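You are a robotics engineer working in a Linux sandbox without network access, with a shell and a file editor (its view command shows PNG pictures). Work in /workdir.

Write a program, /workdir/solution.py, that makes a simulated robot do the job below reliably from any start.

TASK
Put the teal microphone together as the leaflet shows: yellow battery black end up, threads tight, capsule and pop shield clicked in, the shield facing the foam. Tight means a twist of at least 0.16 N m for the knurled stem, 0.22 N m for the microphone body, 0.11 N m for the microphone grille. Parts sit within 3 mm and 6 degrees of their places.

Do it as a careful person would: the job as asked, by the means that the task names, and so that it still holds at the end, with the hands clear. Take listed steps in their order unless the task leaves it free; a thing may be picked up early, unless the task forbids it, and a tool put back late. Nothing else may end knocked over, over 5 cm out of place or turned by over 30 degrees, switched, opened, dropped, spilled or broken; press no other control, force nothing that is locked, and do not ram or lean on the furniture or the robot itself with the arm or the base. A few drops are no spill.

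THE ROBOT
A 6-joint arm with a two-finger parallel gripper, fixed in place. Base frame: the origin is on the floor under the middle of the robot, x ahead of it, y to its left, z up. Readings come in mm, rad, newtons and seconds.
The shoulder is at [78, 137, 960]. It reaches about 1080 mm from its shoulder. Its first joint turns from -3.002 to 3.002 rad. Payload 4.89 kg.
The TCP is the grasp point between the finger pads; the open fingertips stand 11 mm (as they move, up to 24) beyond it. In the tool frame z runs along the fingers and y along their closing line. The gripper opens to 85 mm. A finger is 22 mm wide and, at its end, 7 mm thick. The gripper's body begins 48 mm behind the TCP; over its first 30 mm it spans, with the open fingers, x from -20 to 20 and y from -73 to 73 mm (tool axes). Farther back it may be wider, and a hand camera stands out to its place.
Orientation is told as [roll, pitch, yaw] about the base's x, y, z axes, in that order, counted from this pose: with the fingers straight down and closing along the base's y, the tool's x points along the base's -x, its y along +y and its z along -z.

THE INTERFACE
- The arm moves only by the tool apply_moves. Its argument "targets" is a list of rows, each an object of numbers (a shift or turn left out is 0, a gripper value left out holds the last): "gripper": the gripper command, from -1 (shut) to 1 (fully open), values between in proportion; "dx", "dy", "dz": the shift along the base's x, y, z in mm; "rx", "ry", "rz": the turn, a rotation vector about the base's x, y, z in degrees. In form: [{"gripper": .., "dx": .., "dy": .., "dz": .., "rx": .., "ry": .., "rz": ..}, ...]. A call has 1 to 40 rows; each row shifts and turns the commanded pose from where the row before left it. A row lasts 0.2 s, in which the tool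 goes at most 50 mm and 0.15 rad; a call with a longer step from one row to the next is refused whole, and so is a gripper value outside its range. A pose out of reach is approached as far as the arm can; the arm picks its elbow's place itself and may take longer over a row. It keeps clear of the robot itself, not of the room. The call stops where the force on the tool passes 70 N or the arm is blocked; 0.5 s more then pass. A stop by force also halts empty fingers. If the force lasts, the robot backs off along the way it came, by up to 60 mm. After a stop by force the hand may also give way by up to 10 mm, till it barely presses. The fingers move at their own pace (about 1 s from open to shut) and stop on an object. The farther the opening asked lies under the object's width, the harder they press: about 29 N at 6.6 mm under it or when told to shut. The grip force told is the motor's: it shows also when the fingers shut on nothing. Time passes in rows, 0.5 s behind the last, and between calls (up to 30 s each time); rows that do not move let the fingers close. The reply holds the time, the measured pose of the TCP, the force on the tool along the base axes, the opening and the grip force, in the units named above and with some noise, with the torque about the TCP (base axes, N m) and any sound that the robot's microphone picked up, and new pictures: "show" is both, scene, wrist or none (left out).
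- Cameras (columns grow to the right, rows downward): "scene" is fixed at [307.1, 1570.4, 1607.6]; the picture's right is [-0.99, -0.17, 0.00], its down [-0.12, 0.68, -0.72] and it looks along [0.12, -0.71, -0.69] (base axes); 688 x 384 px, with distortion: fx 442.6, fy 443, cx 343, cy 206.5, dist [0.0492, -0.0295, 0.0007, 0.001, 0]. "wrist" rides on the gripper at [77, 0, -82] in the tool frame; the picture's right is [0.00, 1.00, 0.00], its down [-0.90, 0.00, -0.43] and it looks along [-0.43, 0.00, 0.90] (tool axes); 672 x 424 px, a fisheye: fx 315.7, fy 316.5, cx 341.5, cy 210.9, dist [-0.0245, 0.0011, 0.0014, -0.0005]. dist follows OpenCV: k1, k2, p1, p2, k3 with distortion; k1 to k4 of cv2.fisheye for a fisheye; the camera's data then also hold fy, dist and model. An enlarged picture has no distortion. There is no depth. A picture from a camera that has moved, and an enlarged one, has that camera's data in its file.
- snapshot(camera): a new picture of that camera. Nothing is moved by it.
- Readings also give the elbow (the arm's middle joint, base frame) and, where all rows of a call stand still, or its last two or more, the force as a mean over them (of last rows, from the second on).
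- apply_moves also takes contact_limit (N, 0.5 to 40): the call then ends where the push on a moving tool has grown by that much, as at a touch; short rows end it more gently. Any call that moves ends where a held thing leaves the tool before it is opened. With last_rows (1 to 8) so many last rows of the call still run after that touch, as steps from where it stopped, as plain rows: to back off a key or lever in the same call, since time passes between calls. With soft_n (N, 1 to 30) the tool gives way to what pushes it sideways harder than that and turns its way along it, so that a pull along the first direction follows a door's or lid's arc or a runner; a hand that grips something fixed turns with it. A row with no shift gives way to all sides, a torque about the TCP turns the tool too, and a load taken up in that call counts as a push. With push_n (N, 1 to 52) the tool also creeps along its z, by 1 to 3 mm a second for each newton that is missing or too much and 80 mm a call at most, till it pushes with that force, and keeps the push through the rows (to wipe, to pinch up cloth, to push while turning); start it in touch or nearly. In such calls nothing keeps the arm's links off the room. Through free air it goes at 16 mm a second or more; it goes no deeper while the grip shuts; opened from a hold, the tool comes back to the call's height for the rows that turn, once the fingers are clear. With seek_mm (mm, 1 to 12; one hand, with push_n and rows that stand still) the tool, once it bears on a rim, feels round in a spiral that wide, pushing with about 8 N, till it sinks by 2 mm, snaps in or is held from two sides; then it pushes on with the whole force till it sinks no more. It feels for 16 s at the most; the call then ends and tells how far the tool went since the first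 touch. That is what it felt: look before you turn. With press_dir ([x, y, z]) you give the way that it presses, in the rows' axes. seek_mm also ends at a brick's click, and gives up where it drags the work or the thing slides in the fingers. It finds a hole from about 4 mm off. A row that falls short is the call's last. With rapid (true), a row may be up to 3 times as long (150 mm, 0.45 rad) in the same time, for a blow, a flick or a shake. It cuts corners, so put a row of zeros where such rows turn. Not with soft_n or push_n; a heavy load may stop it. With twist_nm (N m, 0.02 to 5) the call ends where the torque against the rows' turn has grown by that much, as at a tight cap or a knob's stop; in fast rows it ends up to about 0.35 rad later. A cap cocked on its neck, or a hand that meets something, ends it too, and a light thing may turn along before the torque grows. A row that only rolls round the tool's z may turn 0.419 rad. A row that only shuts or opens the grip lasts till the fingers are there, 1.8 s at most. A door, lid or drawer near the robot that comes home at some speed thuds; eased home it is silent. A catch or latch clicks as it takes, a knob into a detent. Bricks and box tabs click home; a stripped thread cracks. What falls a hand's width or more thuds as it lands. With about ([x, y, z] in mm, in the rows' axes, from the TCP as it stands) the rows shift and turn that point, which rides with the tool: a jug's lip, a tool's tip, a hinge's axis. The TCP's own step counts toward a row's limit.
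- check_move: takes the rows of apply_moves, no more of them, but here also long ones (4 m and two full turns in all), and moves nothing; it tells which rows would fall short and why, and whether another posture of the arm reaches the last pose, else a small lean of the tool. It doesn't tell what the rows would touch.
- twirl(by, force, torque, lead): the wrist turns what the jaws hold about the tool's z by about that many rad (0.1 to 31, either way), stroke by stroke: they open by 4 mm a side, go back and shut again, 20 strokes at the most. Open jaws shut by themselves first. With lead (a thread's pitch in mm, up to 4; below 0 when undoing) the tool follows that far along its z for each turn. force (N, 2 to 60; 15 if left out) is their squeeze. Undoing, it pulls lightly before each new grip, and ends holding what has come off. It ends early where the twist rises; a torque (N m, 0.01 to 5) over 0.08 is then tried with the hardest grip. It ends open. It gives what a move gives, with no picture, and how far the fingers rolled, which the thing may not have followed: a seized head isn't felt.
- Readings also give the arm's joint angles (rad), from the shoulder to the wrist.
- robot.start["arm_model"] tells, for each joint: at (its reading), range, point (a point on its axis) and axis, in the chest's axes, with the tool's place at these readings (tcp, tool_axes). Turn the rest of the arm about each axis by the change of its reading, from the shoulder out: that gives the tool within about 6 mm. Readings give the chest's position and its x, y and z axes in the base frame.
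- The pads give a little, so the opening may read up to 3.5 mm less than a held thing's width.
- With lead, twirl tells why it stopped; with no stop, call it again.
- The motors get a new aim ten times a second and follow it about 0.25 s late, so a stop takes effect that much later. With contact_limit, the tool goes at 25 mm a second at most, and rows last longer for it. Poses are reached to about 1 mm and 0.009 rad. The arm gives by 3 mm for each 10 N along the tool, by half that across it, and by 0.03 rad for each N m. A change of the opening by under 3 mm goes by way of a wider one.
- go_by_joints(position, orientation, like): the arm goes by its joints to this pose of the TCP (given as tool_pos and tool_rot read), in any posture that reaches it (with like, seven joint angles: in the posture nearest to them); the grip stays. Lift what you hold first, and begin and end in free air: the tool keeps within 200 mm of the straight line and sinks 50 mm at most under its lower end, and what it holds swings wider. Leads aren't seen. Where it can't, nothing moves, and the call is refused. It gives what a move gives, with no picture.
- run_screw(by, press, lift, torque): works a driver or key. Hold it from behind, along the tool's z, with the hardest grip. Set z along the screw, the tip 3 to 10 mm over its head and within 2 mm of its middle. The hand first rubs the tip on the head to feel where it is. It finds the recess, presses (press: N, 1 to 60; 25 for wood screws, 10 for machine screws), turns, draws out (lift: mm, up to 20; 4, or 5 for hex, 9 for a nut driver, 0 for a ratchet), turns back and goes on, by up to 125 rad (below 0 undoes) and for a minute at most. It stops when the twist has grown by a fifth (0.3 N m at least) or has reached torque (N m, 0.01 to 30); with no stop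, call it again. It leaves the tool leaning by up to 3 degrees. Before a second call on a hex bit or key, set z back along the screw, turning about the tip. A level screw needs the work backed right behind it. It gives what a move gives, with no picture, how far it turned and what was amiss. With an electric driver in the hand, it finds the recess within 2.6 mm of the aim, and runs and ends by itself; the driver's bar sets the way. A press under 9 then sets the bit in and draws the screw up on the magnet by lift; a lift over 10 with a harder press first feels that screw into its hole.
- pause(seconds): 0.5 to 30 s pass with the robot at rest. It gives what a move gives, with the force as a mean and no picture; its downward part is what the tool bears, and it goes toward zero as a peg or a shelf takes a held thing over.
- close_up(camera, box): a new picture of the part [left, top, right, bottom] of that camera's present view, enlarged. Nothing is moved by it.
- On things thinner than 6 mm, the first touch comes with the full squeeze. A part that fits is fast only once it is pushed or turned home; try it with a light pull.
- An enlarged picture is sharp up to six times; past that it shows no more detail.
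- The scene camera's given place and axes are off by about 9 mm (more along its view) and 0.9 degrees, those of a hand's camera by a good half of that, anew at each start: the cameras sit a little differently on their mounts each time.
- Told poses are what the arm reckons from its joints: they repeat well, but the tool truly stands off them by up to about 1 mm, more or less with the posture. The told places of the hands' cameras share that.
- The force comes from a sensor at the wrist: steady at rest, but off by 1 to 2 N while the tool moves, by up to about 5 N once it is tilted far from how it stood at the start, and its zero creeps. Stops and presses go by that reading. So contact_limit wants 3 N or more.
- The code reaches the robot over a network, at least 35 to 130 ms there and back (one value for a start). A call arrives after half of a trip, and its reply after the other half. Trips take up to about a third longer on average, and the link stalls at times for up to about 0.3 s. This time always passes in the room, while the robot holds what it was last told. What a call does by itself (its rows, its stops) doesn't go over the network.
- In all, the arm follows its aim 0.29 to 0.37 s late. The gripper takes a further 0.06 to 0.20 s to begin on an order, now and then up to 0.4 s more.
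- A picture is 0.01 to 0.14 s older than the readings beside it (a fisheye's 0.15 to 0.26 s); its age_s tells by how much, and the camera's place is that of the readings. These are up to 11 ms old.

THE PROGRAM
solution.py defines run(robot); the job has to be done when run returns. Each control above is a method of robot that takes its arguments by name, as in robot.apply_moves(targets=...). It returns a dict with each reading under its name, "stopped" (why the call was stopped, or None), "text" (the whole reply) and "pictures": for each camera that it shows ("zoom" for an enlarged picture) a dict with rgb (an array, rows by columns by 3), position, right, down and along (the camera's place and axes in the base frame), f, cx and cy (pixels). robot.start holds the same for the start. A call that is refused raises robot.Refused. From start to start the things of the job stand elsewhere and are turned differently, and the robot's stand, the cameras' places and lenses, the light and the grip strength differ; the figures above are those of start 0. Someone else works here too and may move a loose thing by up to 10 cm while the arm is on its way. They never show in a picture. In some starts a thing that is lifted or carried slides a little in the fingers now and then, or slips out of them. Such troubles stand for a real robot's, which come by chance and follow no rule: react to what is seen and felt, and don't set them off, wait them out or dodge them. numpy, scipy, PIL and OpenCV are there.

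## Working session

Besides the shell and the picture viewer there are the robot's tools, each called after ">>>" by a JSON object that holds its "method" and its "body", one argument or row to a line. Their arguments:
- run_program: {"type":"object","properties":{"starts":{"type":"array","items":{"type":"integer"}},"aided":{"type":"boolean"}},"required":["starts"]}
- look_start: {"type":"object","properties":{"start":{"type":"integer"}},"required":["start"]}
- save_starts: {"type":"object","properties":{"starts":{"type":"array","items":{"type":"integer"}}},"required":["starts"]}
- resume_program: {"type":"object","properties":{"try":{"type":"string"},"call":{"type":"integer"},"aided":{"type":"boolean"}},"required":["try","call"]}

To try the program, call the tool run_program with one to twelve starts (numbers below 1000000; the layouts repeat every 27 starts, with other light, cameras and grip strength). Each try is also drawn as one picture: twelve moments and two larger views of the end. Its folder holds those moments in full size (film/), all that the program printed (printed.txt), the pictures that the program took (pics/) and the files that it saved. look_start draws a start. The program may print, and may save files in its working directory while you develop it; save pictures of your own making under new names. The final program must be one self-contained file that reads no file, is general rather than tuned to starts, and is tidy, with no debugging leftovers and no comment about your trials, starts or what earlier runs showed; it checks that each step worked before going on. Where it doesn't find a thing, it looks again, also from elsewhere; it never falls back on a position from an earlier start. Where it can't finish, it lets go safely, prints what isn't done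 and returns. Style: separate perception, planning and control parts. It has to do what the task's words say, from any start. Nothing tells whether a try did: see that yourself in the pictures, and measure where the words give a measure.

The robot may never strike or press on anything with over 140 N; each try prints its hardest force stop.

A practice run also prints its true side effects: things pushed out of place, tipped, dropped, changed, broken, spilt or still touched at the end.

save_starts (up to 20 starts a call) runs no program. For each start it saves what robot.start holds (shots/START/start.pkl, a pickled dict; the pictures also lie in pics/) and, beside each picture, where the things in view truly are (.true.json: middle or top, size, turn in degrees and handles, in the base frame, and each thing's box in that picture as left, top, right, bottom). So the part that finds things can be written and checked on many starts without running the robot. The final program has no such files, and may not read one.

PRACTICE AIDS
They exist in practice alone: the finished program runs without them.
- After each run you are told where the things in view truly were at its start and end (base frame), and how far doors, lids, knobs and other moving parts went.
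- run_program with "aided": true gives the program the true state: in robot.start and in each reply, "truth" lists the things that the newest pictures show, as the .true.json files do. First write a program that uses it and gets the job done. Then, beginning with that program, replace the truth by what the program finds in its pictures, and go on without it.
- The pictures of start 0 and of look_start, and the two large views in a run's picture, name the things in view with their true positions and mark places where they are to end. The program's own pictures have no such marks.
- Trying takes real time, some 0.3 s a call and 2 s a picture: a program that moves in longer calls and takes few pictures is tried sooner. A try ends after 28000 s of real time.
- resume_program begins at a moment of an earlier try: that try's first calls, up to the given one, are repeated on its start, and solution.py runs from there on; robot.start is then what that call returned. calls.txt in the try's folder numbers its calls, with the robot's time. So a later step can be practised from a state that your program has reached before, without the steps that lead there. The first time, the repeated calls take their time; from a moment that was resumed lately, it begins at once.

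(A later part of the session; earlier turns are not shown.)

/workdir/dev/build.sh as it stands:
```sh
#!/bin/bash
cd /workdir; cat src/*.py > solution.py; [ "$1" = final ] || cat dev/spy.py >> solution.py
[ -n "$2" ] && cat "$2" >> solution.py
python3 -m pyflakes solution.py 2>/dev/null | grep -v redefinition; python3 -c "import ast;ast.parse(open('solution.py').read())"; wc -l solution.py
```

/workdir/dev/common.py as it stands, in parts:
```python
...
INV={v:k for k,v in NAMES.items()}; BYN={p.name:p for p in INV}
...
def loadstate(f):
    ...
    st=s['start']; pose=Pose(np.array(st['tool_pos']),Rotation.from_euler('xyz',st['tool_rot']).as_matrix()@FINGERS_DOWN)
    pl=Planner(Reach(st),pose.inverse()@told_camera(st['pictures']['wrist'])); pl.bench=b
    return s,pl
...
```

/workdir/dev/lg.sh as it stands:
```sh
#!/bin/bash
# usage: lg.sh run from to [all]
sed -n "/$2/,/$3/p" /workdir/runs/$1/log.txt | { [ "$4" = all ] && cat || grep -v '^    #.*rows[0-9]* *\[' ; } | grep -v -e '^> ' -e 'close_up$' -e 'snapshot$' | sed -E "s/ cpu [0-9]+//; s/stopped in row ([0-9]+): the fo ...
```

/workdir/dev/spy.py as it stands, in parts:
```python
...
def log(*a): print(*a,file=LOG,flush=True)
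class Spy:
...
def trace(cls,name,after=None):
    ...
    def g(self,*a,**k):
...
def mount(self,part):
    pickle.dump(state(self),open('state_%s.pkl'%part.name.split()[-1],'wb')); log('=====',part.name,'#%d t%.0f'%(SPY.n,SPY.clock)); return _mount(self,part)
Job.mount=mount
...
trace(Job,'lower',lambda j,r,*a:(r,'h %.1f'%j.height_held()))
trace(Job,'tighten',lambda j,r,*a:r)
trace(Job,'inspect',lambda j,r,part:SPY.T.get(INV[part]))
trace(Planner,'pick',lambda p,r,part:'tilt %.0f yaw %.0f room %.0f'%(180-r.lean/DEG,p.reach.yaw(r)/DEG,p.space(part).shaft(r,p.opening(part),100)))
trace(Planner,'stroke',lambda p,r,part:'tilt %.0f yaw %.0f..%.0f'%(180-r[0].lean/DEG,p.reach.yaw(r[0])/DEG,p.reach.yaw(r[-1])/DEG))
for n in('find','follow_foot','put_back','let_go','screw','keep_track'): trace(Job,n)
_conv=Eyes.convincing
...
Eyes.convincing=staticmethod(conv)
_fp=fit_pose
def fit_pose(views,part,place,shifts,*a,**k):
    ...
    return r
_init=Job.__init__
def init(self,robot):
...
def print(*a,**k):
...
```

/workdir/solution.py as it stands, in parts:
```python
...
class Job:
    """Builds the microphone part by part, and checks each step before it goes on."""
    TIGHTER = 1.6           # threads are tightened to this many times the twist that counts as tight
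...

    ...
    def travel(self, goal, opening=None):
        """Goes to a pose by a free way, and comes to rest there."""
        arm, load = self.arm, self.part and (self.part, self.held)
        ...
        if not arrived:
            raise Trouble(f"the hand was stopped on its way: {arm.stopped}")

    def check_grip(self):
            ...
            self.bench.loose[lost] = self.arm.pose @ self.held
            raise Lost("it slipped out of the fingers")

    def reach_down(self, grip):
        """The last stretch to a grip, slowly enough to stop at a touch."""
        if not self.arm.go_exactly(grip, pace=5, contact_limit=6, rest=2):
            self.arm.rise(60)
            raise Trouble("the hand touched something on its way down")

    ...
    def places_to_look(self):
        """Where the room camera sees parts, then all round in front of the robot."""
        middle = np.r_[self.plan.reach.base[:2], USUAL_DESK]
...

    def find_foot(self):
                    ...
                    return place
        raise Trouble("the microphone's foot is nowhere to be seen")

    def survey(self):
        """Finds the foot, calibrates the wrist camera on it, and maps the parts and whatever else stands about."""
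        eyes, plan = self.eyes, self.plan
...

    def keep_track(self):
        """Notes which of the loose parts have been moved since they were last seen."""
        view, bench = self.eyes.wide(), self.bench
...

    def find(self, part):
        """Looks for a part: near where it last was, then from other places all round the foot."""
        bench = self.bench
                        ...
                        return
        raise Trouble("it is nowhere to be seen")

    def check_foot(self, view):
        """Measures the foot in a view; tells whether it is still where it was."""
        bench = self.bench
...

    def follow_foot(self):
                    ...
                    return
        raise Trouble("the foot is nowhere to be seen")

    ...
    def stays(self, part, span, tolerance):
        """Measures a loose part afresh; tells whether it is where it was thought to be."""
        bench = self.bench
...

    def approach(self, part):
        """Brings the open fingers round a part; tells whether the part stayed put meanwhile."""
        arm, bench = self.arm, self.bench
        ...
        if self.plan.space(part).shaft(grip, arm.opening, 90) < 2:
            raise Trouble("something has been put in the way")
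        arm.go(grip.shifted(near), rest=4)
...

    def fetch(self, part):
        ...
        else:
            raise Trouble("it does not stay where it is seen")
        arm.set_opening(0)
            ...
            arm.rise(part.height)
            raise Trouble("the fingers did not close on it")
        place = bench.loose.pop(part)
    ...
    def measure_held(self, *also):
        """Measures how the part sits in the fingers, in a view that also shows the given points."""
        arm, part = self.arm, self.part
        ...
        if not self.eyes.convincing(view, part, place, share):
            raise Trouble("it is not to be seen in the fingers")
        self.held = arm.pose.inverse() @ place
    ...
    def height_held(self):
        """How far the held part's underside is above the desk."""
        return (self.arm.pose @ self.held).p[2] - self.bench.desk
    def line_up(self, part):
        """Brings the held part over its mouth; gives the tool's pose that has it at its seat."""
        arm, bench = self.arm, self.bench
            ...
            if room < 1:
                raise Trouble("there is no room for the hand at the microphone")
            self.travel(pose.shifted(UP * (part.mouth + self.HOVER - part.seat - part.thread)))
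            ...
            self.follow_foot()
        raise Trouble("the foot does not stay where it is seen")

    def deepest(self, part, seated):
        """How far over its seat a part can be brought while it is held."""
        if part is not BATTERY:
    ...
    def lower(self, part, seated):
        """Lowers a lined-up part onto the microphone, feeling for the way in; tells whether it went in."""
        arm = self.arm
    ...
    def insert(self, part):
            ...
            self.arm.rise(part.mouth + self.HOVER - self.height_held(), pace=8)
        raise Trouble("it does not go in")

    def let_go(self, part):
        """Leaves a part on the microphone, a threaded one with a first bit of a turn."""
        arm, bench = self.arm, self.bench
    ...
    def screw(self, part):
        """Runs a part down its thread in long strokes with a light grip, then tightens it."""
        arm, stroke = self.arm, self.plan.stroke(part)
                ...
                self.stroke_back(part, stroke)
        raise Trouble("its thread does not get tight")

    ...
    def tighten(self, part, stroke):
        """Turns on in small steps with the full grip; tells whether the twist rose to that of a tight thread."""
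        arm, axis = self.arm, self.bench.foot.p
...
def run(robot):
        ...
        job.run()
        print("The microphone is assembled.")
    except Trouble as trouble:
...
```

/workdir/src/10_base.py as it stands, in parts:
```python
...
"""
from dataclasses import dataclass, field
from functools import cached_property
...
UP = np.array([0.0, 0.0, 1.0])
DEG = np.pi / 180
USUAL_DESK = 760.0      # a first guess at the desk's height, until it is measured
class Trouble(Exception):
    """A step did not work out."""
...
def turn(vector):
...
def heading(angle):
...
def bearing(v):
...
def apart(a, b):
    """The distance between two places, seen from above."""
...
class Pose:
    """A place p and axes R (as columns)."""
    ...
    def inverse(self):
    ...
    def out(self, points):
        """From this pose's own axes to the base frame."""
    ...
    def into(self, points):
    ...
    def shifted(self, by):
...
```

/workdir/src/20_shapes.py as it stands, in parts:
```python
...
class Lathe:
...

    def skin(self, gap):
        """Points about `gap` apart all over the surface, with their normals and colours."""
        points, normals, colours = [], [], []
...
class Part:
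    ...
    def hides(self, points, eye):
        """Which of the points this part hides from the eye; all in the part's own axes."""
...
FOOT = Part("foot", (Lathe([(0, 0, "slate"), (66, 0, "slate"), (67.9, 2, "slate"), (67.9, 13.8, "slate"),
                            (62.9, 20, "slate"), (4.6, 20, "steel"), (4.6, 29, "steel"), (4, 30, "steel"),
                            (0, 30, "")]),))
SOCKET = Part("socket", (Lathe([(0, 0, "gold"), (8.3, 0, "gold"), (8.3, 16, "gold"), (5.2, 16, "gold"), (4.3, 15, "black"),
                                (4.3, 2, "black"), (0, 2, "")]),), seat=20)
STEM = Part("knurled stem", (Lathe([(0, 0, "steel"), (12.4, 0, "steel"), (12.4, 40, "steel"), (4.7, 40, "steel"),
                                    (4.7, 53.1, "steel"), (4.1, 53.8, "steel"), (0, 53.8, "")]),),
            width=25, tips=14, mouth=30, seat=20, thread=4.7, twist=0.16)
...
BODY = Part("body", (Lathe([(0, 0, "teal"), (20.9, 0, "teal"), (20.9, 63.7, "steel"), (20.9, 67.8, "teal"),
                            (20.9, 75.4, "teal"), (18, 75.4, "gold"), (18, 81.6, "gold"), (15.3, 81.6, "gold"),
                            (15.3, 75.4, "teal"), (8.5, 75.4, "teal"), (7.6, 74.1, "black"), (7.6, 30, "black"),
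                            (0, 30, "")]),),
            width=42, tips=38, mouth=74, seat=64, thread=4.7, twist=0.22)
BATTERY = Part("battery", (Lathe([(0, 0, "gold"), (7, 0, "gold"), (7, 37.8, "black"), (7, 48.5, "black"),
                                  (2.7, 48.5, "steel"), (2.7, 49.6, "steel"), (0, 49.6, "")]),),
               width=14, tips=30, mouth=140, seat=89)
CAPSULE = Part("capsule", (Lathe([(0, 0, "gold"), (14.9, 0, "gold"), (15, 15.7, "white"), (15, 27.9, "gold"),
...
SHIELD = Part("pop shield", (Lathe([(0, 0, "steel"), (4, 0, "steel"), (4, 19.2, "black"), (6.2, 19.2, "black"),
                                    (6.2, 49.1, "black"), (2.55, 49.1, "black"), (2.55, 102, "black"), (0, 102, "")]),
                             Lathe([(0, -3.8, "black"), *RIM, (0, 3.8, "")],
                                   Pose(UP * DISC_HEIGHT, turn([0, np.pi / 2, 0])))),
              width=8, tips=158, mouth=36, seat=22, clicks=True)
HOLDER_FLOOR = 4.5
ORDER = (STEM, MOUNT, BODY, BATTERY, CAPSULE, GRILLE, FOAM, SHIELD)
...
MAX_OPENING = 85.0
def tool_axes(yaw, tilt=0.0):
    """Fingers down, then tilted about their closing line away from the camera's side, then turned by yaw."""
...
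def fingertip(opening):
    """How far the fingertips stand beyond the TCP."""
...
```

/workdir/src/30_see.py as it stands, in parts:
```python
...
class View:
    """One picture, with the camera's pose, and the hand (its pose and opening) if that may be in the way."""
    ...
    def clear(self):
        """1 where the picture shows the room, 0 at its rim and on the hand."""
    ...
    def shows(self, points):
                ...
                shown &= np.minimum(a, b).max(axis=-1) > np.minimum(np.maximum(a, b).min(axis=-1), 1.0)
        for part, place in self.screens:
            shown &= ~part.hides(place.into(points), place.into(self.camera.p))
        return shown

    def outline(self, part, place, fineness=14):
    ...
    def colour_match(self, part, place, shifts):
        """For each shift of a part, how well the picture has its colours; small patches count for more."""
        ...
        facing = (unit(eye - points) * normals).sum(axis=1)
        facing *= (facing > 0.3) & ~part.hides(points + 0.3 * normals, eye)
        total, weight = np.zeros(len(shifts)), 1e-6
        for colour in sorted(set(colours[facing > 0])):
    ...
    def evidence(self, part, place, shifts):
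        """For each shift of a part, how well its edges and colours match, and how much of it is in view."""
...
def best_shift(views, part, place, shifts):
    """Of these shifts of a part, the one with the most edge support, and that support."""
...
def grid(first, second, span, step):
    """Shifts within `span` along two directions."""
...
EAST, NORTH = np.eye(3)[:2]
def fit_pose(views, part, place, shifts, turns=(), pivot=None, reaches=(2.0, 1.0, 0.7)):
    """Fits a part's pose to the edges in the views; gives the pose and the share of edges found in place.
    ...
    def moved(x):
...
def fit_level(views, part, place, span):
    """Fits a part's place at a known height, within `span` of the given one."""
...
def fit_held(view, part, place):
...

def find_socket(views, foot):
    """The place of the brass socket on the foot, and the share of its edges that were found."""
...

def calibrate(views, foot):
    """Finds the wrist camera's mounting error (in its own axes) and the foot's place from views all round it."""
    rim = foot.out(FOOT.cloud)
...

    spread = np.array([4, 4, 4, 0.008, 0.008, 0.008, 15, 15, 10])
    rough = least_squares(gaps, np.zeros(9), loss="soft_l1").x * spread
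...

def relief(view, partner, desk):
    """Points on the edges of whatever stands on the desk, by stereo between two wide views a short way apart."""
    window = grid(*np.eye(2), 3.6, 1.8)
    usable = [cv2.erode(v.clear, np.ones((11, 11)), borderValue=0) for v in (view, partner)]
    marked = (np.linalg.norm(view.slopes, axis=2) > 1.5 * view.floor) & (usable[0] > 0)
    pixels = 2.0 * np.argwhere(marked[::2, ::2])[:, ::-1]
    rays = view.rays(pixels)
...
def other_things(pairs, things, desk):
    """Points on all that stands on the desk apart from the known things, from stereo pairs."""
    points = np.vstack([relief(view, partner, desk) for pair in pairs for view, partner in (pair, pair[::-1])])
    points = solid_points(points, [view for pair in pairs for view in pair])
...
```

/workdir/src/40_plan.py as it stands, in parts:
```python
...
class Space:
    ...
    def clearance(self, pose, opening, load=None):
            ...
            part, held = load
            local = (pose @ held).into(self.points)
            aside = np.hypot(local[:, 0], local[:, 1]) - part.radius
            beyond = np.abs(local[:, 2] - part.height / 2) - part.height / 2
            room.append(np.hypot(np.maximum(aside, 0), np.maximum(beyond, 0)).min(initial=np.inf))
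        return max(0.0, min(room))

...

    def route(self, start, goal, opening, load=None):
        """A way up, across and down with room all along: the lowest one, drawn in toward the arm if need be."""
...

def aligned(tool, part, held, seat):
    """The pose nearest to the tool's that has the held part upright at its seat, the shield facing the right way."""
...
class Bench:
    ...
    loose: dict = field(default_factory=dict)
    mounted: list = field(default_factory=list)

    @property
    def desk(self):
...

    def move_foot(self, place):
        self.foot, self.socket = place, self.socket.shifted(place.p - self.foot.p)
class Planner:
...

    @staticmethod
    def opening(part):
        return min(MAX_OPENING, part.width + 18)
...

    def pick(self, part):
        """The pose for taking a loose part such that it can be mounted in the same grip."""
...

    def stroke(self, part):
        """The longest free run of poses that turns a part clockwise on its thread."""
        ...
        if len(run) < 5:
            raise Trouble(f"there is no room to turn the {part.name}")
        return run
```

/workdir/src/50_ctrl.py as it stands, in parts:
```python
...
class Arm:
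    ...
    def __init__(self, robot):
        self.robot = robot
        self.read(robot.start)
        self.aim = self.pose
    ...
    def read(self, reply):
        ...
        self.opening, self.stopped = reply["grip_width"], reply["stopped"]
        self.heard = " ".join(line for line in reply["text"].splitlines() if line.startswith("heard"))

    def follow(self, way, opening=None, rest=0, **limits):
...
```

```bash
cd /workdir; cp -r src /tmp/src_v1; python3 - <<'EOF'
import re
def sub(f,a,b,n=1):
    s=open('src/'+f).read(); assert s.count(a)>=1,(f,a); assert n==0 or s.count(a)==n,(f,a,s.count(a)); open('src/'+f,'w').write(s.replace(a,b))
# shapes
sub('20_shapes.py','mouth=140, seat=89','mouth=140, seat=99')
sub('20_shapes.py','width=8, tips=158','width=8, tips=160')
sub('20_shapes.py','''    def skin(self, gap):
        """Points about''','''    def distance(self, points):
        """How near the points, given in the part's axes, come to the cylinder round this solid."""
        x, y, z = self.frame.into(points).T
        aside, beyond = np.hypot(x, y) - self.radius, np.maximum(self.low - z, z - self.high)
        return np.hypot(np.maximum(aside, 0), np.maximum(beyond, 0)).min(initial=np.inf)

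    def skin(self, gap):
        """Points about''')
# perception
sub('30_see.py','''        for part, place in self.screens:
            shown &= ~part.hides(place.into(points), place.into(self.camera.p))
        return shown
''','''        return shown & ~self.screened(points)

    def screened(self, points):
        """Which points lie behind the other things (parts with their places) that are set as screens."""
        hidden = np.zeros(len(points), bool)
        for part, place in self.screens:
            hidden |= part.hides(place.into(points), place.into(self.camera.p))
        return hidden

    def cover(self, things):
        """A mask of the pixels on and next to these things."""
        mask = np.zeros(self.size[::-1], np.uint8)
        for part, place in things:
            pixels = self.pixels(place.out(part.cloud))
            cv2.fillConvexPoly(mask, cv2.convexHull(np.int32(np.clip(pixels, -3000, 3000))), 1)
        return cv2.dilate(mask, np.ones((13, 13))) > 0
''')
sub('30_see.py','''        facing *= (facing > 0.3) & ~part.hides(points + 0.3 * normals, eye)
''','''        lifted = points + 0.3 * normals
        facing *= (facing > 0.3) & ~part.hides(lifted, eye) & ~self.screened(place.out(lifted))
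''')
sub('30_see.py','''def relief(view, partner, desk):
    """Points on the edges of whatever stands on the desk, by stereo between two wide views a short way apart."""''','''def relief(view, partner, things, desk):
    """Points on the edges of what stands on the desk besides the known things, by stereo between two wide views."""''')
sub('30_see.py','''1.5 * view.floor) & (usable[0] > 0)
''','''1.5 * view.floor) & (usable[0] > 0) & ~view.cover(things)
''')
sub('30_see.py','''    points = np.vstack([relief(view, partner, desk) for pair in pairs for view, partner in (pair, pair[::-1])])''','''    points = np.vstack([relief(*views, things, desk) for pair in pairs for views in (pair, pair[::-1])])''')
sub('30_see.py','''def calibrate(views, foot):
    """Finds the wrist camera's mounting error (in its own axes) and the foot's place from views all round it."""''','''def calibrate(views, foot, doubt):
    """Finds the wrist camera's mounting error (in its own axes) and the foot's place from views all round it.

    The foot's given height is good to `doubt` mm.
    """''')
sub('30_see.py','0.008, 15, 15, 10])','0.008, 15, 15, doubt])')
sub('30_see.py','''def find_socket(views, foot):''','''def fit_seated(view, part, seat):
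    """Fits a part on the microphone, where it may sit too high, and the shield also askew."""
    place = seat.shifted(best_shift([view], part, seat, np.outer(np.arange(-6, 22, 0.5), UP))[0])
    turns = [0.02 * EAST, 0.02 * NORTH, 0.05 * UP] if part is SHIELD else []
    return fit_pose([view], part, place, [0.1 * EAST, 0.1 * NORTH, 3 * UP], turns, place.p, (3, 2, 1, 0.7))


def find_socket(views, foot):''')
# planning
sub('40_plan.py','''            local = (pose @ held).into(self.points)
            aside = np.hypot(local[:, 0], local[:, 1]) - part.radius
            beyond = np.abs(local[:, 2] - part.height / 2) - part.height / 2
            room.append(np.hypot(np.maximum(aside, 0), np.maximum(beyond, 0)).min(initial=np.inf))
''','''            room += [solid.distance((pose @ held).into(self.points)) for solid in part.solids]
''')
s=open('src/40_plan.py').read()
a=s.index('    def route(self'); b=s.index('def aligned(')
s=s[:a]+'''    def ways(self, start, goal):
        """Ways up, across and down: first the low ones, then also those that are drawn in toward the arm."""
        for inward, rise in product((0, 60, 130, 220), (0, 30, 60, 100, 150, 200, 270)):
            z = max(start.p[2], goal.p[2]) + rise
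            corners = [Pose(np.r_[end.p[:2], z] - inward * heading(self.reach.outward(end.p)), end.R)
                       for end in (start, goal)]
            stops = [start, *corners, goal]
            yield [pose for a, b in zip(stops, stops[1:]) if np.abs(a.p - b.p).max() + np.abs(a.R - b.R).max() > 1e-4
                   for pose in self.reach.between(a, b)]

    def route(self, start, goal, opening, load=None):
        """The first way with room all along, or else the best; near an end less room will do if that end has less."""
        ends = [(end.p, 0.8 * max(0.0, self.clearance(end, opening, load))) for end in (start, goal)]
        best, most = None, 0.1
        for way in self.ways(start, goal):
            margin = 1.0
            for pose in way[:-1]:
                wanted = min(25.0, *(room + 0.1 * np.linalg.norm(pose.p - end) for end, room in ends))
                margin = min(margin, (self.clearance(pose, opening, load) + 1) / (wanted + 1))
                if margin <= most:
                    break
            if margin == 1:
                return way
            if margin > most:
                best, most = way, margin
        if best is None:
            raise Trouble("there is no free way for the hand")
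        return best


def grip_pose(part, place, yaw, tilt):
    """The tool's pose that takes a part at this place; yaw and tilt are counted in the part's axes."""
    axes = tool_axes(yaw, tilt)
    pad = UP * (part.tips + 11 * abs(np.sin(tilt)) + 12 * np.cos(tilt))
    return place @ Pose(pad - axes[:, 2] * (fingertip(part.width) - 12), axes)


'''+s[b:]
a=s.index('    def pick(self'); b=s.index('    def stroke(self')
s=s[:a]+'''    def touch(self):
        """A pose with the shut fingertips on the foot's plate, or None if there is no room for one."""
        bench, outward = self.bench, self.reach.outward(self.bench.foot.p)
        for side, yaw in product((0, 55, -55), (0, 90, -90)):
            point = bench.foot.p + UP * SOCKET.seat - 38 * heading(outward + side * DEG)
            pose = Pose(point + UP * fingertip(0), tool_axes(outward + yaw * DEG))
            if apart(point, bench.socket.p) > 32 and self.space(FOOT, SOCKET).shaft(pose, 0, 90) > 12:
                return pose
        return None

    @staticmethod
    def tilts(part):
        return np.array((30, 22, 38, 46) if part is SHIELD else (0, 15, 30, -15)) * DEG

    def pick(self, part):
        """The pose for taking a loose part such that it can be mounted in the same grip."""
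        place, space = self.bench.loose[part], self.space(part)
        outward, options = self.reach.outward(place.p), []
        yaws = np.array([-0.5, 0.5]) * np.pi if part is SHIELD else outward + self.YAWS
        for rank, tilt in enumerate(self.tilts(part)):
            grips = [grip_pose(part, place, yaw, tilt) for yaw in yaws]
            there = min(10.0, self.setting(part, grips[0].inverse() @ place, self.bench.seat(part))[0])
            for grip in grips:
                room = min(self.ENOUGH, space.shaft(grip, self.opening(part), part.height - part.tips + 90))
                awkward = abs(self.reach.yaw(grip) - outward) + 1.5 * rank
                options.append((min(room, there) >= 2, room + there - awkward, grip))
        free, _, grip = max(options, key=lambda option: option[:2])
        if not free:
            raise Trouble("there is no room to take it")
        return grip

    def setting(self, part, held, seat):
        """The room for the hand, and its pose, as it brings a held part to its seat."""
        space, outward = self.space(part, *self.bench.mounted), self.reach.outward(seat.p)
        plain = seat @ held.inverse()
        yaws = (0, np.pi) if part is SHIELD else outward + self.YAWS + np.pi / 2 - bearing(plain.R[:, 1])
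        poses = [plain.turned(UP * yaw, seat.p) for yaw in yaws]
        rooms = [min(self.ENOUGH, space.shaft(pose, self.release(part), part.mouth - part.seat + 25)) for pose in poses]
        if part.thread:
            rooms = [min(rooms[i:i + 6]) if i + 6 <= len(rooms) else -1 for i in range(len(rooms))]
        return max(zip(rooms, poses), key=lambda option: option[0] - abs(self.reach.yaw(option[1]) - outward))

    def foot_turn(self):
        """The least turn of the foot after which the hand can bring the shield to its socket."""
        grips = [grip_pose(SHIELD, Pose(np.zeros(3)), np.pi / 2, tilt).inverse() for tilt in self.tilts(SHIELD)]
        for angle in sorted(np.arange(-90, 91, 10) * DEG, key=abs):
            seat = self.bench.seat(SHIELD).turned(UP * angle, self.bench.foot.p)
            if any(self.setting(SHIELD, held, seat.shifted(UP * 8))[0] > 8 for held in grips):
                return angle
        return 0.0

'''+s[b:]
s=s.replace('''            raise Trouble(f"there is no room to turn the {part.name}")''','''            raise Trouble("there is no room to turn it")''')
s=s.replace('''    mounted: list = field(default_factory=list)
''','''    mounted: list = field(default_factory=list)
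    last_seen: dict = field(default_factory=dict)
''')
s=s.replace('''    def move_foot(self, place):''','''    def lose(self, part, point):
        """Notes that a part's place is no longer known, and where it last was."""
        self.loose.pop(part, None)
        self.mounted = [other for other in self.mounted if other is not part]
        self.last_seen[part] = np.r_[point[:2], self.desk]

    def move_foot(self, place):''')
open('src/40_plan.py','w').write(s)
sub('50_ctrl.py','''        self.robot = robot
''','''        self.robot, self.clicks = robot, 0
''')
sub('50_ctrl.py','''        self.heard = " ".join(line for line in reply["text"].splitlines() if line.startswith("heard"))
''','''        self.clicks += any(line.startswith("heard") and ("snap" in line or "click" in line)
                           for line in reply["text"].splitlines())
''')
EOF
cat > src/60_job.py <<'EOF'
# ======================================================================== the job

class Job:
    """Builds the microphone part by part, and checks each step before it goes on."""
    TIGHTER = 1.6           # threads are tightened to this many times the twist that counts as tight
    HOVER = 22.0            # height over its mouth at which a held part is lined up

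    def __init__(self, robot):
        self.arm = Arm(robot)
        self.eyes = Eyes(self.arm)
        self.plan = Planner(Reach(robot.start), self.arm.mount)
        self.bench, self.done = None, []
        self.part = self.held = self.taken_from = None      # what the hand holds, its pose in the tool, its old place

    def run(self):
        self.retry("looking round", self.survey)
        for part in ORDER:
            self.retry(part.name, self.mount, part)
            self.done.append(part)
            if part is STEM:
                self.retry("turning the foot", self.turn_foot)

    def retry(self, name, step, *arguments):
        for tries_left in (4, 3, 2, 1, 0):
            try:
                return step(*arguments)
            except Trouble as trouble:
                print(f"{name}: {trouble}")
                self.free_hand()
                if not tries_left:
                    raise

    def mount(self, part):
        if part not in self.bench.mounted:
            self.fetch(part)
            self.insert(part)
            self.let_go(part)
        if part.thread:
            self.inspect(part, part.thread)
            self.screw(part)
        self.inspect(part)

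    # ---- moving

    def travel(self, goal, opening=None):
        """Goes to a pose by a free way, and comes to rest there."""
        arm, load = self.arm, self.part and (self.part, self.held)
        if goal is None:
            raise Trouble("that place is out of reach")
        width = self.part.width if load else max(opening or 0, arm.opening)
        way = self.plan.space(self.part).route(arm.aim, goal, width, load)
        arrived = arm.follow(way, opening=None if load else opening, rest=2)
        self.check_grip()
        if not arrived:
            raise Trouble(f"the hand was stopped on its way: {arm.stopped}")

    def check_grip(self):
        arm = self.arm
        if self.part and (arm.opening < 0.55 * self.part.width or "left the tool" in (arm.stopped or "")):
            self.bench.lose(self.part, arm.pose.p)
            self.part = None
            raise Trouble("it slipped out of the fingers")

    def reach_down(self, grip):
        """The last stretch to a grip, slowly enough to stop at a touch."""
        if not self.arm.go_exactly(grip, pace=5, contact_limit=6, rest=2):
            raise Trouble("the hand touched something on its way down")

    def close_on(self, part):
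        self.arm.set_opening(0)
        if not -4 < self.arm.opening - part.width < 3:
            raise Trouble("the fingers did not close on it")

    def leave(self, part):
        """Opens the fingers and lifts them clear of a part."""
        self.arm.set_opening(self.plan.release(part))
        self.arm.rise(part.height - part.tips + 22, pace=15, rest=2)

    def free_hand(self):
        """Sets down whatever the hand holds, and lifts the open hand clear."""
        arm = self.arm
        if self.part:
            with suppress(Trouble):
                self.carry_back()
        with suppress(Trouble):
            if self.part:
                part, self.part = self.part, None
                self.bench.lose(part, arm.pose.p)
                arm.rise(self.bench.desk - 12 - (arm.pose @ self.held).p[2], pace=2.5, contact_limit=4)
            arm.set_opening(min(MAX_OPENING, arm.opening + 12))
            arm.rise(float(np.clip((self.bench.desk if self.bench else USUAL_DESK) + 300 - arm.aim.p[2], 0, 70)), pace=15)

    def carry_back(self):
        """Brings the held part to just over the place where it stood."""
        arm, part, place = self.arm, self.part, self.taken_from
        self.travel((place @ self.held.inverse()).shifted(UP * 45))
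        self.measure_held()
        arm.go_exactly(aligned(arm.pose, part, self.held, place).shifted(UP * 25))

    def withdraw(self):
        if self.bench:
            outward = self.plan.reach.outward(self.bench.foot.p)
            self.travel(self.plan.lookout(self.bench.foot.p - 150 * heading(outward), 450, outward, 0))

    # ---- finding things

    def look_down(self, point):
        self.travel(self.plan.lookout(point, 430, self.plan.reach.outward(point), -10 * DEG),
                    None if self.part else MAX_OPENING)
        return self.eyes.wide()

    def places_to_look(self):
        """Where the room camera sees parts, then all round in front of the robot."""
        middle = np.r_[self.plan.reach.base[:2], USUAL_DESK]
        yield from work_areas(View(self.arm.robot.start["pictures"]["scene"]), middle)[:3]
        yield from work_areas(View(self.arm.snapshot("scene")), middle)[:2]
        for swing in sorted(np.arange(-120, 121, 30) * DEG, key=abs):
            yield middle + 750 * heading(swing)

    def find_foot(self):
        for point in self.places_to_look():
            view = self.look_down(point)
            for score, place in search([view], FOOT, [Pose(point)], 450, 2):
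                socket = find_socket([view], place)[0]
                if score > 0.3 and view.colour_match(SOCKET, socket, np.zeros((1, 3)))[0] > 0.4:
                    self.eyes.white = view.white
                    return place
        raise Trouble("the microphone's foot is nowhere to be seen")

    def survey(self):
        """Finds the foot, calibrates the wrist camera on it, and maps the parts and whatever else stands about."""
        eyes, plan = self.eyes, self.plan
        foot, pairs, close = self.find_foot(), [], []
        for station in plan.stereo_stations(foot):
            pairs.append([])
            for pose in station:
                self.travel(pose)
                pairs[-1].append(eyes.wide())
        for yaw in (-90 * DEG, 90 * DEG):
            self.travel(plan.lookout(foot.p, 420, plan.reach.outward(foot.p) + yaw, 0))
            close.append(eyes.close(foot.out(FOOT.cloud), 30))
        wide = sum(pairs, [])
        eyes.error, foot = calibrate(wide + close, foot, 10)
        self.bench = bench = plan.bench = Bench(foot, find_socket(close, foot)[0], loose=find_parts(wide[:6:2], foot))
        bench.others = other_things(pairs, bench.things(), bench.desk)
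        for pose in plan.near_views():
            self.travel(pose)
            close.append(eyes.close(foot.out(FOOT.cloud), 8))
        eyes.error, foot = calibrate(close, foot.shifted(UP * self.feel_height()), 0.05)
        bench.loose = {part: place.shifted(UP * (foot.p[2] - bench.desk)) for part, place in bench.loose.items()}
        bench.foot, bench.socket = foot, find_socket(close, foot)[0]

    def feel_height(self):
        """Touches the foot with the fingertips; gives how much higher it stands than it was seen."""
        arm, touch = self.arm, self.plan.touch()
        if touch is None:
            return 0.0
        self.travel(touch.shifted(UP * 60), 0)
        arm.set_opening(0)
        arm.go_exactly(touch.shifted(UP * 16), pace=12)
        if arm.go(touch.shifted(-UP * 16), pace=0.9, contact_limit=3):
            raise Trouble("the foot is not where it was seen")
        higher = arm.pose.p[2] - touch.p[2]
        arm.rise(60, pace=20)
        return higher

    def keep_track(self):
        """Notes which of the loose parts have been moved since they were last seen."""
        view, bench = self.eyes.wide(), self.bench
        for part, place in list(bench.loose.items()):
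            match, seen = view.evidence(part, place, grid(EAST, NORTH, 4, 2))
            if match.max() > 0.2 or seen.mean() < 0.5 or part is SHIELD:
                continue
            for score, there in search([view], part, [place], 120):
                if score > 0.35 and not overlaps(part, there, bench.things()):
                    bench.loose[part] = there
                    break

    def find(self, part):
        """Looks for a part: near where it last was, then from other places all round the foot."""
        bench = self.bench
        outward = self.plan.reach.outward(bench.foot.p)
        points = [bench.last_seen.get(part, bench.foot.p)] + [
            bench.foot.p + side * heading(outward + np.pi / 2) + ahead * heading(outward)
            for ahead in (-30, 150, -200) for side in (0, -230, 230)]
        for point in points:
            view = self.look_down(point)
            for score, place in search([view], part, stances(part, point), 300):
                if score > 0.1 and not overlaps(part, place, bench.things()):
                    place = self.eyes.confirm(part, place, 6, bench.things())
                    if place:
                        bench.loose[part] = place
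                        return
        raise Trouble("it is nowhere to be seen")

    def check_foot(self, view):
        """Measures the foot in a view; tells whether it is still where it was."""
        bench = self.bench
        view.screens = bench.stack()[1:] + ([(self.part, self.arm.pose @ self.held)] if self.part else [])
        place, share = fit_level([view], FOOT, bench.foot, 5)
        view.screens = []
        if share < 0.5 or apart(place.p, bench.foot.p) > 3:
            return False
        bench.move_foot(place)
        return True

    def check_socket(self):
        """Measures the socket from near by; tells whether it is still where it was."""
        bench = self.bench
        place = self.eyes.confirm(SOCKET, bench.socket, 4, bench.stack() + [(self.part, self.arm.pose @ self.held)])
        bench.socket = place or bench.socket
        return place is not None

    def follow_foot(self):
        """Finds the foot and its socket again, in case it has been moved."""
        bench = self.bench
        self.arm.wait(2)
        for side in (0, 120, -120):
            point = bench.foot.p + side * heading(self.plan.reach.outward(bench.foot.p) + np.pi / 2)
            for _, place in search([self.look_down(point)], FOOT, [bench.foot], 150, 1):
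                view = self.eyes.close(place.out(FOOT.cloud), 12)
                bench.move_foot(fit_level([view], FOOT, place, 8)[0])
                if self.check_foot(view):
                    socket, share = find_socket([view], bench.foot)
                    if self.eyes.convincing(view, SOCKET, socket, share):
                        bench.socket = socket
                        return
        raise Trouble("the foot is nowhere to be seen")

    # ---- taking a part

    def stays(self, part, span, tolerance):
        """Measures a loose part afresh; tells whether it is where it was thought to be."""
        bench = self.bench
        before = bench.loose[part]
        place = self.eyes.confirm(part, before, span, bench.things())
        if place:
            bench.loose[part] = place
        return bool(place) and apart(place.out(part.middle), before.out(part.middle)) < tolerance

    def approach(self, part):
        """Brings the open fingers round a part; tells whether the part stayed put meanwhile."""
        arm, bench = self.arm, self.bench
        before, grip = bench.loose[part], self.plan.pick(part)
        near = UP * (part.height - part.tips + 22)
        self.travel(grip.shifted(near + UP * 60), self.plan.opening(part))
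        self.keep_track()
        if bench.loose[part] is not before:
            return False
        if self.plan.space(part).shaft(grip, self.plan.opening(part), 90) < 2:
            raise Trouble("something has been put in the way")
        arm.go(grip.shifted(near), rest=4)
        if not self.stays(part, 10, 7):
            return False
        grip = bench.loose[part] @ before.inverse() @ grip
        arm.go(grip.shifted(near), rest=1)
        self.reach_down(grip)
        if part is SHIELD or self.stays(part, 4, 2.5):
            return True
        arm.go(grip.shifted(near))
        return False

    def fetch(self, part):
        arm, bench = self.arm, self.bench
        for _ in range(4):
            if part not in bench.loose:
                self.find(part)
            if self.approach(part):
                break
            arm.wait(2)
            bench.lose(part, bench.loose[part].p)
        else:
            raise Trouble("it does not stay where it is seen")
        self.close_on(part)
        place = bench.loose.pop(part)
        across = arm.pose.R[:, 1]
        centred = place.shifted(across * ((arm.pose.p - place.out(UP * part.tips)) @ across))
        self.part, self.held, self.taken_from = part, arm.pose.inverse() @ centred, place
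        arm.go(arm.aim.shifted(place.axis * 20 if part is SHIELD else UP * 20), pace=7)
        self.check_grip()
        arm.rise(25)
        self.check_grip()

    # ---- mounting it

    def measure_held(self, *also):
        """Measures how the part sits in the fingers, in a view that also shows the given points."""
        arm, part = self.arm, self.part
        place = arm.pose @ self.held
        view = self.eyes.close(np.vstack([place.out(part.cloud), *also]), 8)
        view.screens = self.bench.stack()
        place, share = fit_held(view, part, place)
        if not self.eyes.convincing(view, part, place, share):
            raise Trouble("it is not to be seen in the fingers")
        self.held = arm.pose.inverse() @ place
        return view

    def height_held(self):
        """How far the held part's underside is above the desk."""
        return (self.arm.pose @ self.held).p[2] - self.bench.desk

    def line_up(self, part):
        """Brings the held part over its mouth; gives the tool's pose that has it at its seat."""
        arm, bench = self.arm, self.bench
        for _ in range(3):
            room, pose = self.plan.setting(part, self.held, bench.seat(part))
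            if room < 1:
                raise Trouble("there is no room for the hand at the microphone")
            self.travel(pose.shifted(UP * (part.mouth + self.HOVER - part.seat)))
            arm.wait(0.5)
            view = self.measure_held(bench.foot.out(FOOT.cloud))
            if self.check_foot(view) and (part is not SHIELD or self.check_socket()):
                return aligned(arm.pose, part, self.held, bench.seat(part))
            self.follow_foot()
        raise Trouble("the foot does not stay where it is seen")

    def deepest(self, part, seated):
        """How far over its seat a part can be brought while it is held."""
        if part is not BATTERY:
            return part.thread
        corners = seated.out(np.array([[x, 0, fingertip(part.width)] for x in (-11, 11)]))
        return max(0.0, self.bench.seat(BODY).p[2] + BODY.height + 2.5 - corners[:, 2].min())

    def lower(self, part, seated):
        """Lowers a lined-up part onto the microphone, feeling for the way in; tells whether it went in."""
        arm = self.arm
        stop, mouth, clicks = self.deepest(part, seated), part.mouth - part.seat, arm.clicks

        def short():
            self.check_grip()
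            return self.height_held() - part.seat - stop

        arm.go_exactly(seated.shifted(UP * (mouth + 11)), pace=8)
        arm.go_exactly(seated.shifted(UP * (mouth + 3)), pace=4)
        beyond = 0 if part is BATTERY else 5
        arm.go_exactly(seated.shifted(UP * (stop - beyond)), pace=2.0 if mouth - stop > 16 else 1.2, contact_limit=4)
        if part.clicks and arm.clicks > clicks:
            return True
        if abs(short()) > 2.2:
            self.measure_held()
        if short() > 4 and part is not BATTERY:
            arm.press(8, seek_mm=4)
        if not part.clicks:
            return abs(short()) < 2.5
        if arm.clicks == clicks and abs(short()) < 5:
            arm.press(16, rows=8)
        return arm.clicks > clicks or (abs(short()) < 2.5 and self.sits_fast())

    def sits_fast(self):
        """Tries the held part with a light pull."""
        arm = self.arm
        arm.go_exactly(arm.pose, rest=2)
        down = arm.aim
        came_up = arm.rise(4, pace=0.3, contact_limit=3)
        if not came_up:
            arm.go(down)
        return not came_up

    def insert(self, part):
        for _ in range(3):
            if self.lower(part, self.line_up(part)):
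                return
            self.arm.rise(part.mouth + self.HOVER - self.height_held(), pace=8)
        raise Trouble("it does not go in")

    def let_go(self, part):
        """Leaves a part on the microphone, a threaded one with a first bit of a turn."""
        arm, bench = self.arm, self.bench
        if part.thread:
            arm.follow([arm.aim.turned(-UP * angle, bench.foot.p).shifted(-UP * angle)
                        for angle in np.arange(1, 9) * 5 * DEG], twist_nm=0.1)
        self.part = None
        bench.mounted.append(part)
        arm.set_opening(self.plan.release(part))
        arm.rise(bench.seat(part, part.thread).p[2] + part.height + 44 - arm.aim.p[2], pace=15, rest=2)

    def screw(self, part):
        """Runs a part down its thread in long strokes with a light grip, then tightens it."""
        arm, stroke = self.arm, self.plan.stroke(part)
        self.travel(stroke[0].shifted(UP * (part.height - part.tips + 25)), self.plan.release(part))
        self.reach_down(stroke[0])
        yaw, turned = self.plan.reach.yaw, 0.0
        while turned < 12 * np.pi:
            arm.set_opening(part.width - 4)
            through = arm.follow([pose.shifted(-UP * 0.05 * i) for i, pose in enumerate(stroke)], twist_nm=0.09)
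            turned += yaw(stroke[0]) - yaw(arm.pose) + 0.3
            self.stroke_back(part, stroke)
            if not through:
                if self.tighten(part, stroke):
                    return self.leave(part)
                self.stroke_back(part, stroke)
        raise Trouble("its thread does not get tight")

    def stroke_back(self, part, stroke):
        arm, yaw = self.arm, self.plan.reach.yaw
        arm.set_opening(self.plan.release(part))
        back = [pose for pose in stroke[::-1] if yaw(pose) > yaw(arm.pose) - 2 * DEG] or stroke[:1]
        arm.go_exactly(back[0])
        arm.follow(back[1:], rest=2)

    def tighten(self, part, stroke):
        """Turns on in small steps with the full grip; tells whether the twist rose to that of a tight thread."""
        arm, axis = self.arm, self.bench.foot.p
        zero, peak = arm.twist(axis), 0.0
        self.close_on(part)
        for step in range(min(30, 3 * (len(stroke) - 1))):
            arm.go(arm.aim.turned(-UP * 2.5 * DEG, axis), rest=2)
            peak = max(peak, arm.twist(axis) - zero)
            if peak > self.TIGHTER * part.twist:
                return True
            if step >= 7 and peak < 0.06:
                return False
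        return peak > 1.25 * part.twist

    def turn_foot(self):
        """Turns the foot, lifted by its tight stem, if the hand could not bring the shield to the socket."""
        arm, angle = self.arm, self.plan.foot_turn()
        if not angle:
            return
        stroke = self.plan.stroke(STEM)[::1 if angle < 0 else -1][:2 + int(abs(angle) / (8 * DEG))]
        self.travel(stroke[0].shifted(UP * 65), self.plan.release(STEM))
        self.reach_down(stroke[0])
        self.close_on(STEM)
        arm.follow([pose.shifted(UP * 8) for pose in stroke[:1] * 3 + stroke], rest=2)
        arm.rise(-12, pace=1, contact_limit=5)
        self.leave(STEM)
        self.follow_foot()

    def inspect(self, part, allowance=0.0):
        """Checks in a picture that a part sits at its seat, or at most `allowance` above it."""
        bench = self.bench
        place = self.eyes.seated(part, bench.seat(part), bench.stack())
        if place is None:
            self.follow_foot()
            place = self.eyes.seated(part, bench.seat(part), bench.stack())
        if place is None:
            bench.lose(part, bench.foot.p)
            raise Trouble("it is not on the microphone")
        off = bench.seat(part).inverse() @ place
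        if off.p[2] > allowance + 2.5 or Rotation.from_matrix(off.R).magnitude() > 5 * DEG:
            if not part.thread:
                bench.lose(part, place.p)
                bench.loose[part] = place
            raise Trouble("it does not sit right")


def run(robot):
    job = Job(robot)
    try:
        job.run()
        print("The microphone is assembled.")
    except Trouble:
        print("Stopped. Not mounted: " + ", ".join(part.name for part in ORDER if part not in job.done) + ".")
    with suppress(Trouble):
        job.withdraw()
EOF
python3 - <<'EOF'
def sub(f,a,b):
    s=open(f).read(); assert s.count(a)==1,(f,a,s.count(a)); open(f,'w').write(s.replace(a,b))
sub('/workdir/src/10_base.py','from dataclasses','from contextlib import suppress\nfrom dataclasses')
sub('/workdir/src/30_see.py','''    @staticmethod
    def convincing(''','''    def seated(self, part, seat, things):
        """Where a part sits on the microphone, or None if it does not show there."""
        view = self.close(seat.out(part.cloud), 15)
        view.screens = [(other, there) for other, there in things if other is not part]
        place, share = fit_seated(view, part, seat)
        return place if self.convincing(view, part, place, share) else None

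    @staticmethod
    def convincing(''')
f='/workdir/dev/spy.py'
sub(f,"trace(Job,'inspect',lambda j,r,part:SPY.T.get(INV[part]))","""trace(Job,'inspect',lambda j,r,part,*a:SPY.T.get(INV[part]))
trace(Eyes,'seated',lambda e,r,part,seat,*a:r and ((r.p-seat.p).round(1),Rotation.from_matrix(r.R@seat.R.T).as_rotvec(degrees=True).round(1)))
trace(Job,'feel_height',lambda j,r:'desk %.1f seen %.1f'%(j.bench.desk+r,j.bench.desk))
trace(Planner,'foot_turn',lambda p,r:r/DEG)
trace(Job,'sits_fast',lambda j,r:r)""")
sub(f,"'put_back'","'free_hand'")
s=open(f).read(); a=s.index('_fp=fit_pose'); b=s.index('_init=Job.__init__'); open(f,'w').write(s[:a]+s[b:])
sub(f,"trace(Job,'tighten',lambda j,r,*a:r)","""_ti=Job.tighten; _tw=Arm.twist; TW=[]
def twist(self,p): TW.append(_tw(self,p)); return TW[-1]
Arm.twist=twist
def tighten(self,*a):
    TW.clear(); r=_ti(self,*a); log('< tighten',r,' '.join('%.0f'%(100*(t-TW[0])) for t in TW[1:])); return r
Job.tighten=tighten""")
sub(f,"log('=====',part.name,","pickle.dump(dict(SPY.T),open('truth_%s.pkl'%part.name.split()[-1],'wb')); log('=====',part.name,")
EOF
cat > dev/resume.py <<'EOF'

# ---- resume wrapper
def _resume(self):
    import os
    s=pickle.load(open(STATE,'rb')); P=lambda t:Pose(*t); BYN={p.name:p for p in INV}
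    self.plan=Planner(Reach(s['start']),self.arm.mount if 0 else Arm(type('R',(),{'start':s['start']})).mount)
    self.arm.mount=self.plan.mount
    self.bench=self.plan.bench=Bench(P(s['foot']),P(s['socket']),s['others'],{BYN[k]:P(v) for k,v in s['loose'].items()},[BYN[n] for n in s['mounted']])
    self.eyes.error,self.eyes.white=P(s['err']),s['white']; self.done=list(self.bench.mounted)
    for part in ORDER:
        if part not in self.done:
            self.retry(part.name,self.mount,part); self.done.append(part)
Job.run=_resume
_run2=run
def run(robot):
    s=pickle.load(open(STATE,'rb')); live=robot.start
    class R:
        Refused=robot.Refused
        start={**s['start'],**{k:v for k,v in live.items() if k!='pictures'}}
        def __getattr__(self,k): return getattr(robot,k)
    _run2(R())
EOF
(cat dev/resume.py; echo "STATE='/workdir/runs/010_start7/state_shield.pkl'") > /tmp/res.py; dev/build.sh dev /tmp/res.py; sed -n '305,312p' runs/010_start7/calls.txt | cut -c1-200; cat > dev/t_b2.py <<'EOF'
exec(open('/workdir/dev/common.py').read())
s,pl=loadstate('/workdir/runs/010_start7/state_shield.pkl')
b=pl.bench; g=pl.pick(SHIELD); held=g.inverse()@b.loose[SHIELD]
room,pose=pl.setting(SHIELD,held,b.seat(SHIELD)); print(room,pose.p, pl.foot_turn(), pl.touch().p)
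way=pl.space(SHIELD).route(g.shifted(UP*45),pose.shifted(UP*36),8,(SHIELD,held)); print([(w.p.round(),int(pl.space(SHIELD).clearance(w,8,(SHIELD,held)))) for w in way])
EOF
OMP_NUM_THREADS=1 python3 dev/t_b2.py
```

```text
1682 solution.py
305 703.4 s apply_moves
306 709.3 s apply_moves
307 710.6 s apply_moves
308 712.6 s apply_moves
309 712.7 s close_up
310 716.4 s apply_moves
311 716.5 s snapshot
312 718.5 s apply_movesTraceback (most recent call last):
  File "/workdir/dev/t_b2.py", line 4, in <module>
    room,pose=pl.setting(SHIELD,held,b.seat(SHIELD)); print(room,pose.p, pl.foot_turn(), pl.touch().p)
                                                                                         ^^^^^^^^^^^^
AttributeError: 'NoneType' object has no attribute 'p'
```

```bash
cd /workdir; sed -i 's/, pl.touch().p//' dev/t_b2.py; OMP_NUM_THREADS=1 python3 dev/t_b2.py
```

```text
20.0 [560.57964742 595.46552604 971.72235005] 0.0
[(array([ 753.,  402., 1008.]), 27), (array([ 729.,  426., 1008.]), 27), (array([ 705.,  450., 1008.]), 38), (array([ 681.,  475., 1008.]), 40), (array([ 657.,  499., 1008.]), 40), (array([ 633.,  523., 1008.]), 40), (array([ 609.,  547., 1008.]), 34), (array([ 585.,  571., 1008.]), 20), (array([ 561.,  595., 1008.]), 16)]
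```

>>> {"method": "resume_program", "body": {
  "try": "010_start7",
  "call": 309,
  "aided": true
}}

```text
start 7: the program ran to its end; ended at 746 s after 20 calls; force stops 0; side effects: none; picture: runs/011_start7/film.png
truly, at the start (base frame, mm): round microphone foot middle [518.0, 565.0, 778.0], turned 42.0 degrees; shock mount middle [608.0, 435.0, 771.0], turned 62.0 degrees; yellow battery middle [575.0, 380.0, 785.0], turned 159.0 degrees; foam cover middle [394.0, 715.0, 789.0], turned 24.0 degrees; knurled stem middle [367.0, 624.0, 787.0], turned -93.0 degrees; microphone body middle [292.0, 638.0, 801.0], turned 14.0 degrees; microphone capsule middle [656.0, 301.0, 777.0], turned 166.0 degrees; microphone grille middle [454.0, 464.0, 785.0], turned 161.0 degrees; pop shield middle [747.0, 408.0, 855.0], turned 22.0 degrees
truly, at the end (base frame, mm): round microphone foot middle [518.0, 566.0, 778.0], turned 42.0 degrees; shock mount middle [518.0, 565.0, 831.0], turned 82.0 degrees; foam cover middle [518.0, 567.0, 930.0], turned -14.0 degrees; knurled stem middle [518.0, 566.0, 807.0], turned -66.0 degrees; microphone body middle [518.0, 566.0, 865.0], turned -22.0 degrees; pop shield middle [557.0, 600.0, 871.0], turned 42.0 degrees; usb stick middle [679.0, 622.0, 764.0], turned -25.0 degrees
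truly, parts that move: racing game case lid turns from 0 (shut) to 115 (open) degrees: 115 at the start, 115 to 115 on the way, 115 at the end; puzzle game case lid turns from 0 (shut) to 115 (open) degrees: 108 at the start, 108 to 108 on the way, 108 at the end
The microphone is assembled.
clock 746 calls 20 cpu 2
```

```bash
cd /workdir; W=220 dev/lg.sh 011_start7 '=====' 'ZZZ' all
```

```text
===== pop shield #0 t713
< pick tilt 31 yaw 114 room 40
 #1 t716 rows14 g26 [753.3, 402.0, 1058.8] yaw114.1 F [-2.1, -0.1, 0.2] tz -0.17 w 26.0 0.1 
 #3 t718 rows6 [753.6, 402.3, 999.3] yaw114.1 F [-2.2, -0.3, 0.9] tz -0.18 w 26.0 0.0 
 ? pop shield share 0.84 colour 0.81 ev 0.58
< confirm [745.3 410.6 767.8] lean 2.7 err [ 0.7 -0.9 2.9] tilt 3
 #5 t720 rows2 [752.5, 397.8, 996.3] yaw111.2 F [-2.0, 0.0, 0.5] tz -0.18 w 26.0 0.0 
 #6 t723 rows11 {contact_limit: 6} [752.4, 398.0, 953.8] yaw111.2 F [-1.9, -0.3, 1.2] tz -0.16 w 26.0 0.0 
 #7 t725 rows1 g0 [752.4, 398.1, 953.9] yaw111.1 F [-2.0, -0.3, 0.8] tz -0.18 w 8.0 43.8 
 #8 t726 rows3 [753.2, 397.1, 973.8] yaw111.1 F [-1.7, 0.0, -0.1] tz -0.17 w 8.0 43.9 
 #9 t727 rows1 [753.0, 397.2, 998.1] yaw111.1 F [-2.3, -0.5, -0.2] tz -0.22 w 8.0 44.1 
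 #10 t730 rows11 [560.1, 595.6, 1008.1] yaw131.3 F [-1.4, -0.6, -0.1] tz -0.14 w 8.0 43.9 
 ? pop shield share 0.81 colour 1.00 ev 0.75
< measure_held ([557.1 600. 820.7] lean 0.5 err [0.5 0.3 2.9] tilt 0, held, array([ 87.6, -0.7, 165.9]))
< check_foot (True, [519. 565.2 763.4] lean 0.0 err [ 1. -0.8 3.4] tilt 0)
 ? socket share 0.75 colour 0.65 ev 0.37
< confirm [557.5 599.5 783.4] lean 0.0
 #14 t733 rows2 [562.1, 594.2, 997.7] yaw131.6 F [-1.9, 0.1, -0.2] tz -0.11 w 8.0 43.5 
 #15 t734 rows2 [562.0, 594.6, 990.0] yaw131.6 F [-1.7, -0.4, -0.1] tz -0.12 w 8.0 43.6 
 #16 t738 rows19 {contact_limit: 4} [561.9, 595.0, 970.4] yaw131.6 F [-3.8, -1.0, -0.1] tz -0.14 w 8.0 43.7 stopped in row 19: the force on the tool changed by as much as was asked; the commanded pose now lies on the row
< lower (True, h 19.5)
 #17 t739 rows1 g15 [561.8, 594.7, 971.4] yaw131.6 F [-2.0, -0.4, -0.3] tz -0.15 w 14.8 0.2 
 #18 t741 rows5 [562.0, 594.9, 1010.1] yaw131.6 F [-2.1, -0.3, -0.5] tz -0.17 w 14.8 0.1 
 ? pop shield share 0.82 colour 1.00 ev 0.58
< seated (array([ 0. , -0. , -1.5]), array([ 0.2, 0.2, -0. ]))
< inspect {: [557.0, 600.0, 871.0], : 42.0, tilt: 0, foot_top_z: [780.0, 961.0]}
!! The microphone is assembled.
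 #20 t746 rows20 [474.0, 507.7, 1132.3] yaw51.0 F [-1.3, 0.1, 0.1] tz 0.0 w 14.8 0.0 
!! clock 746 calls 20
```

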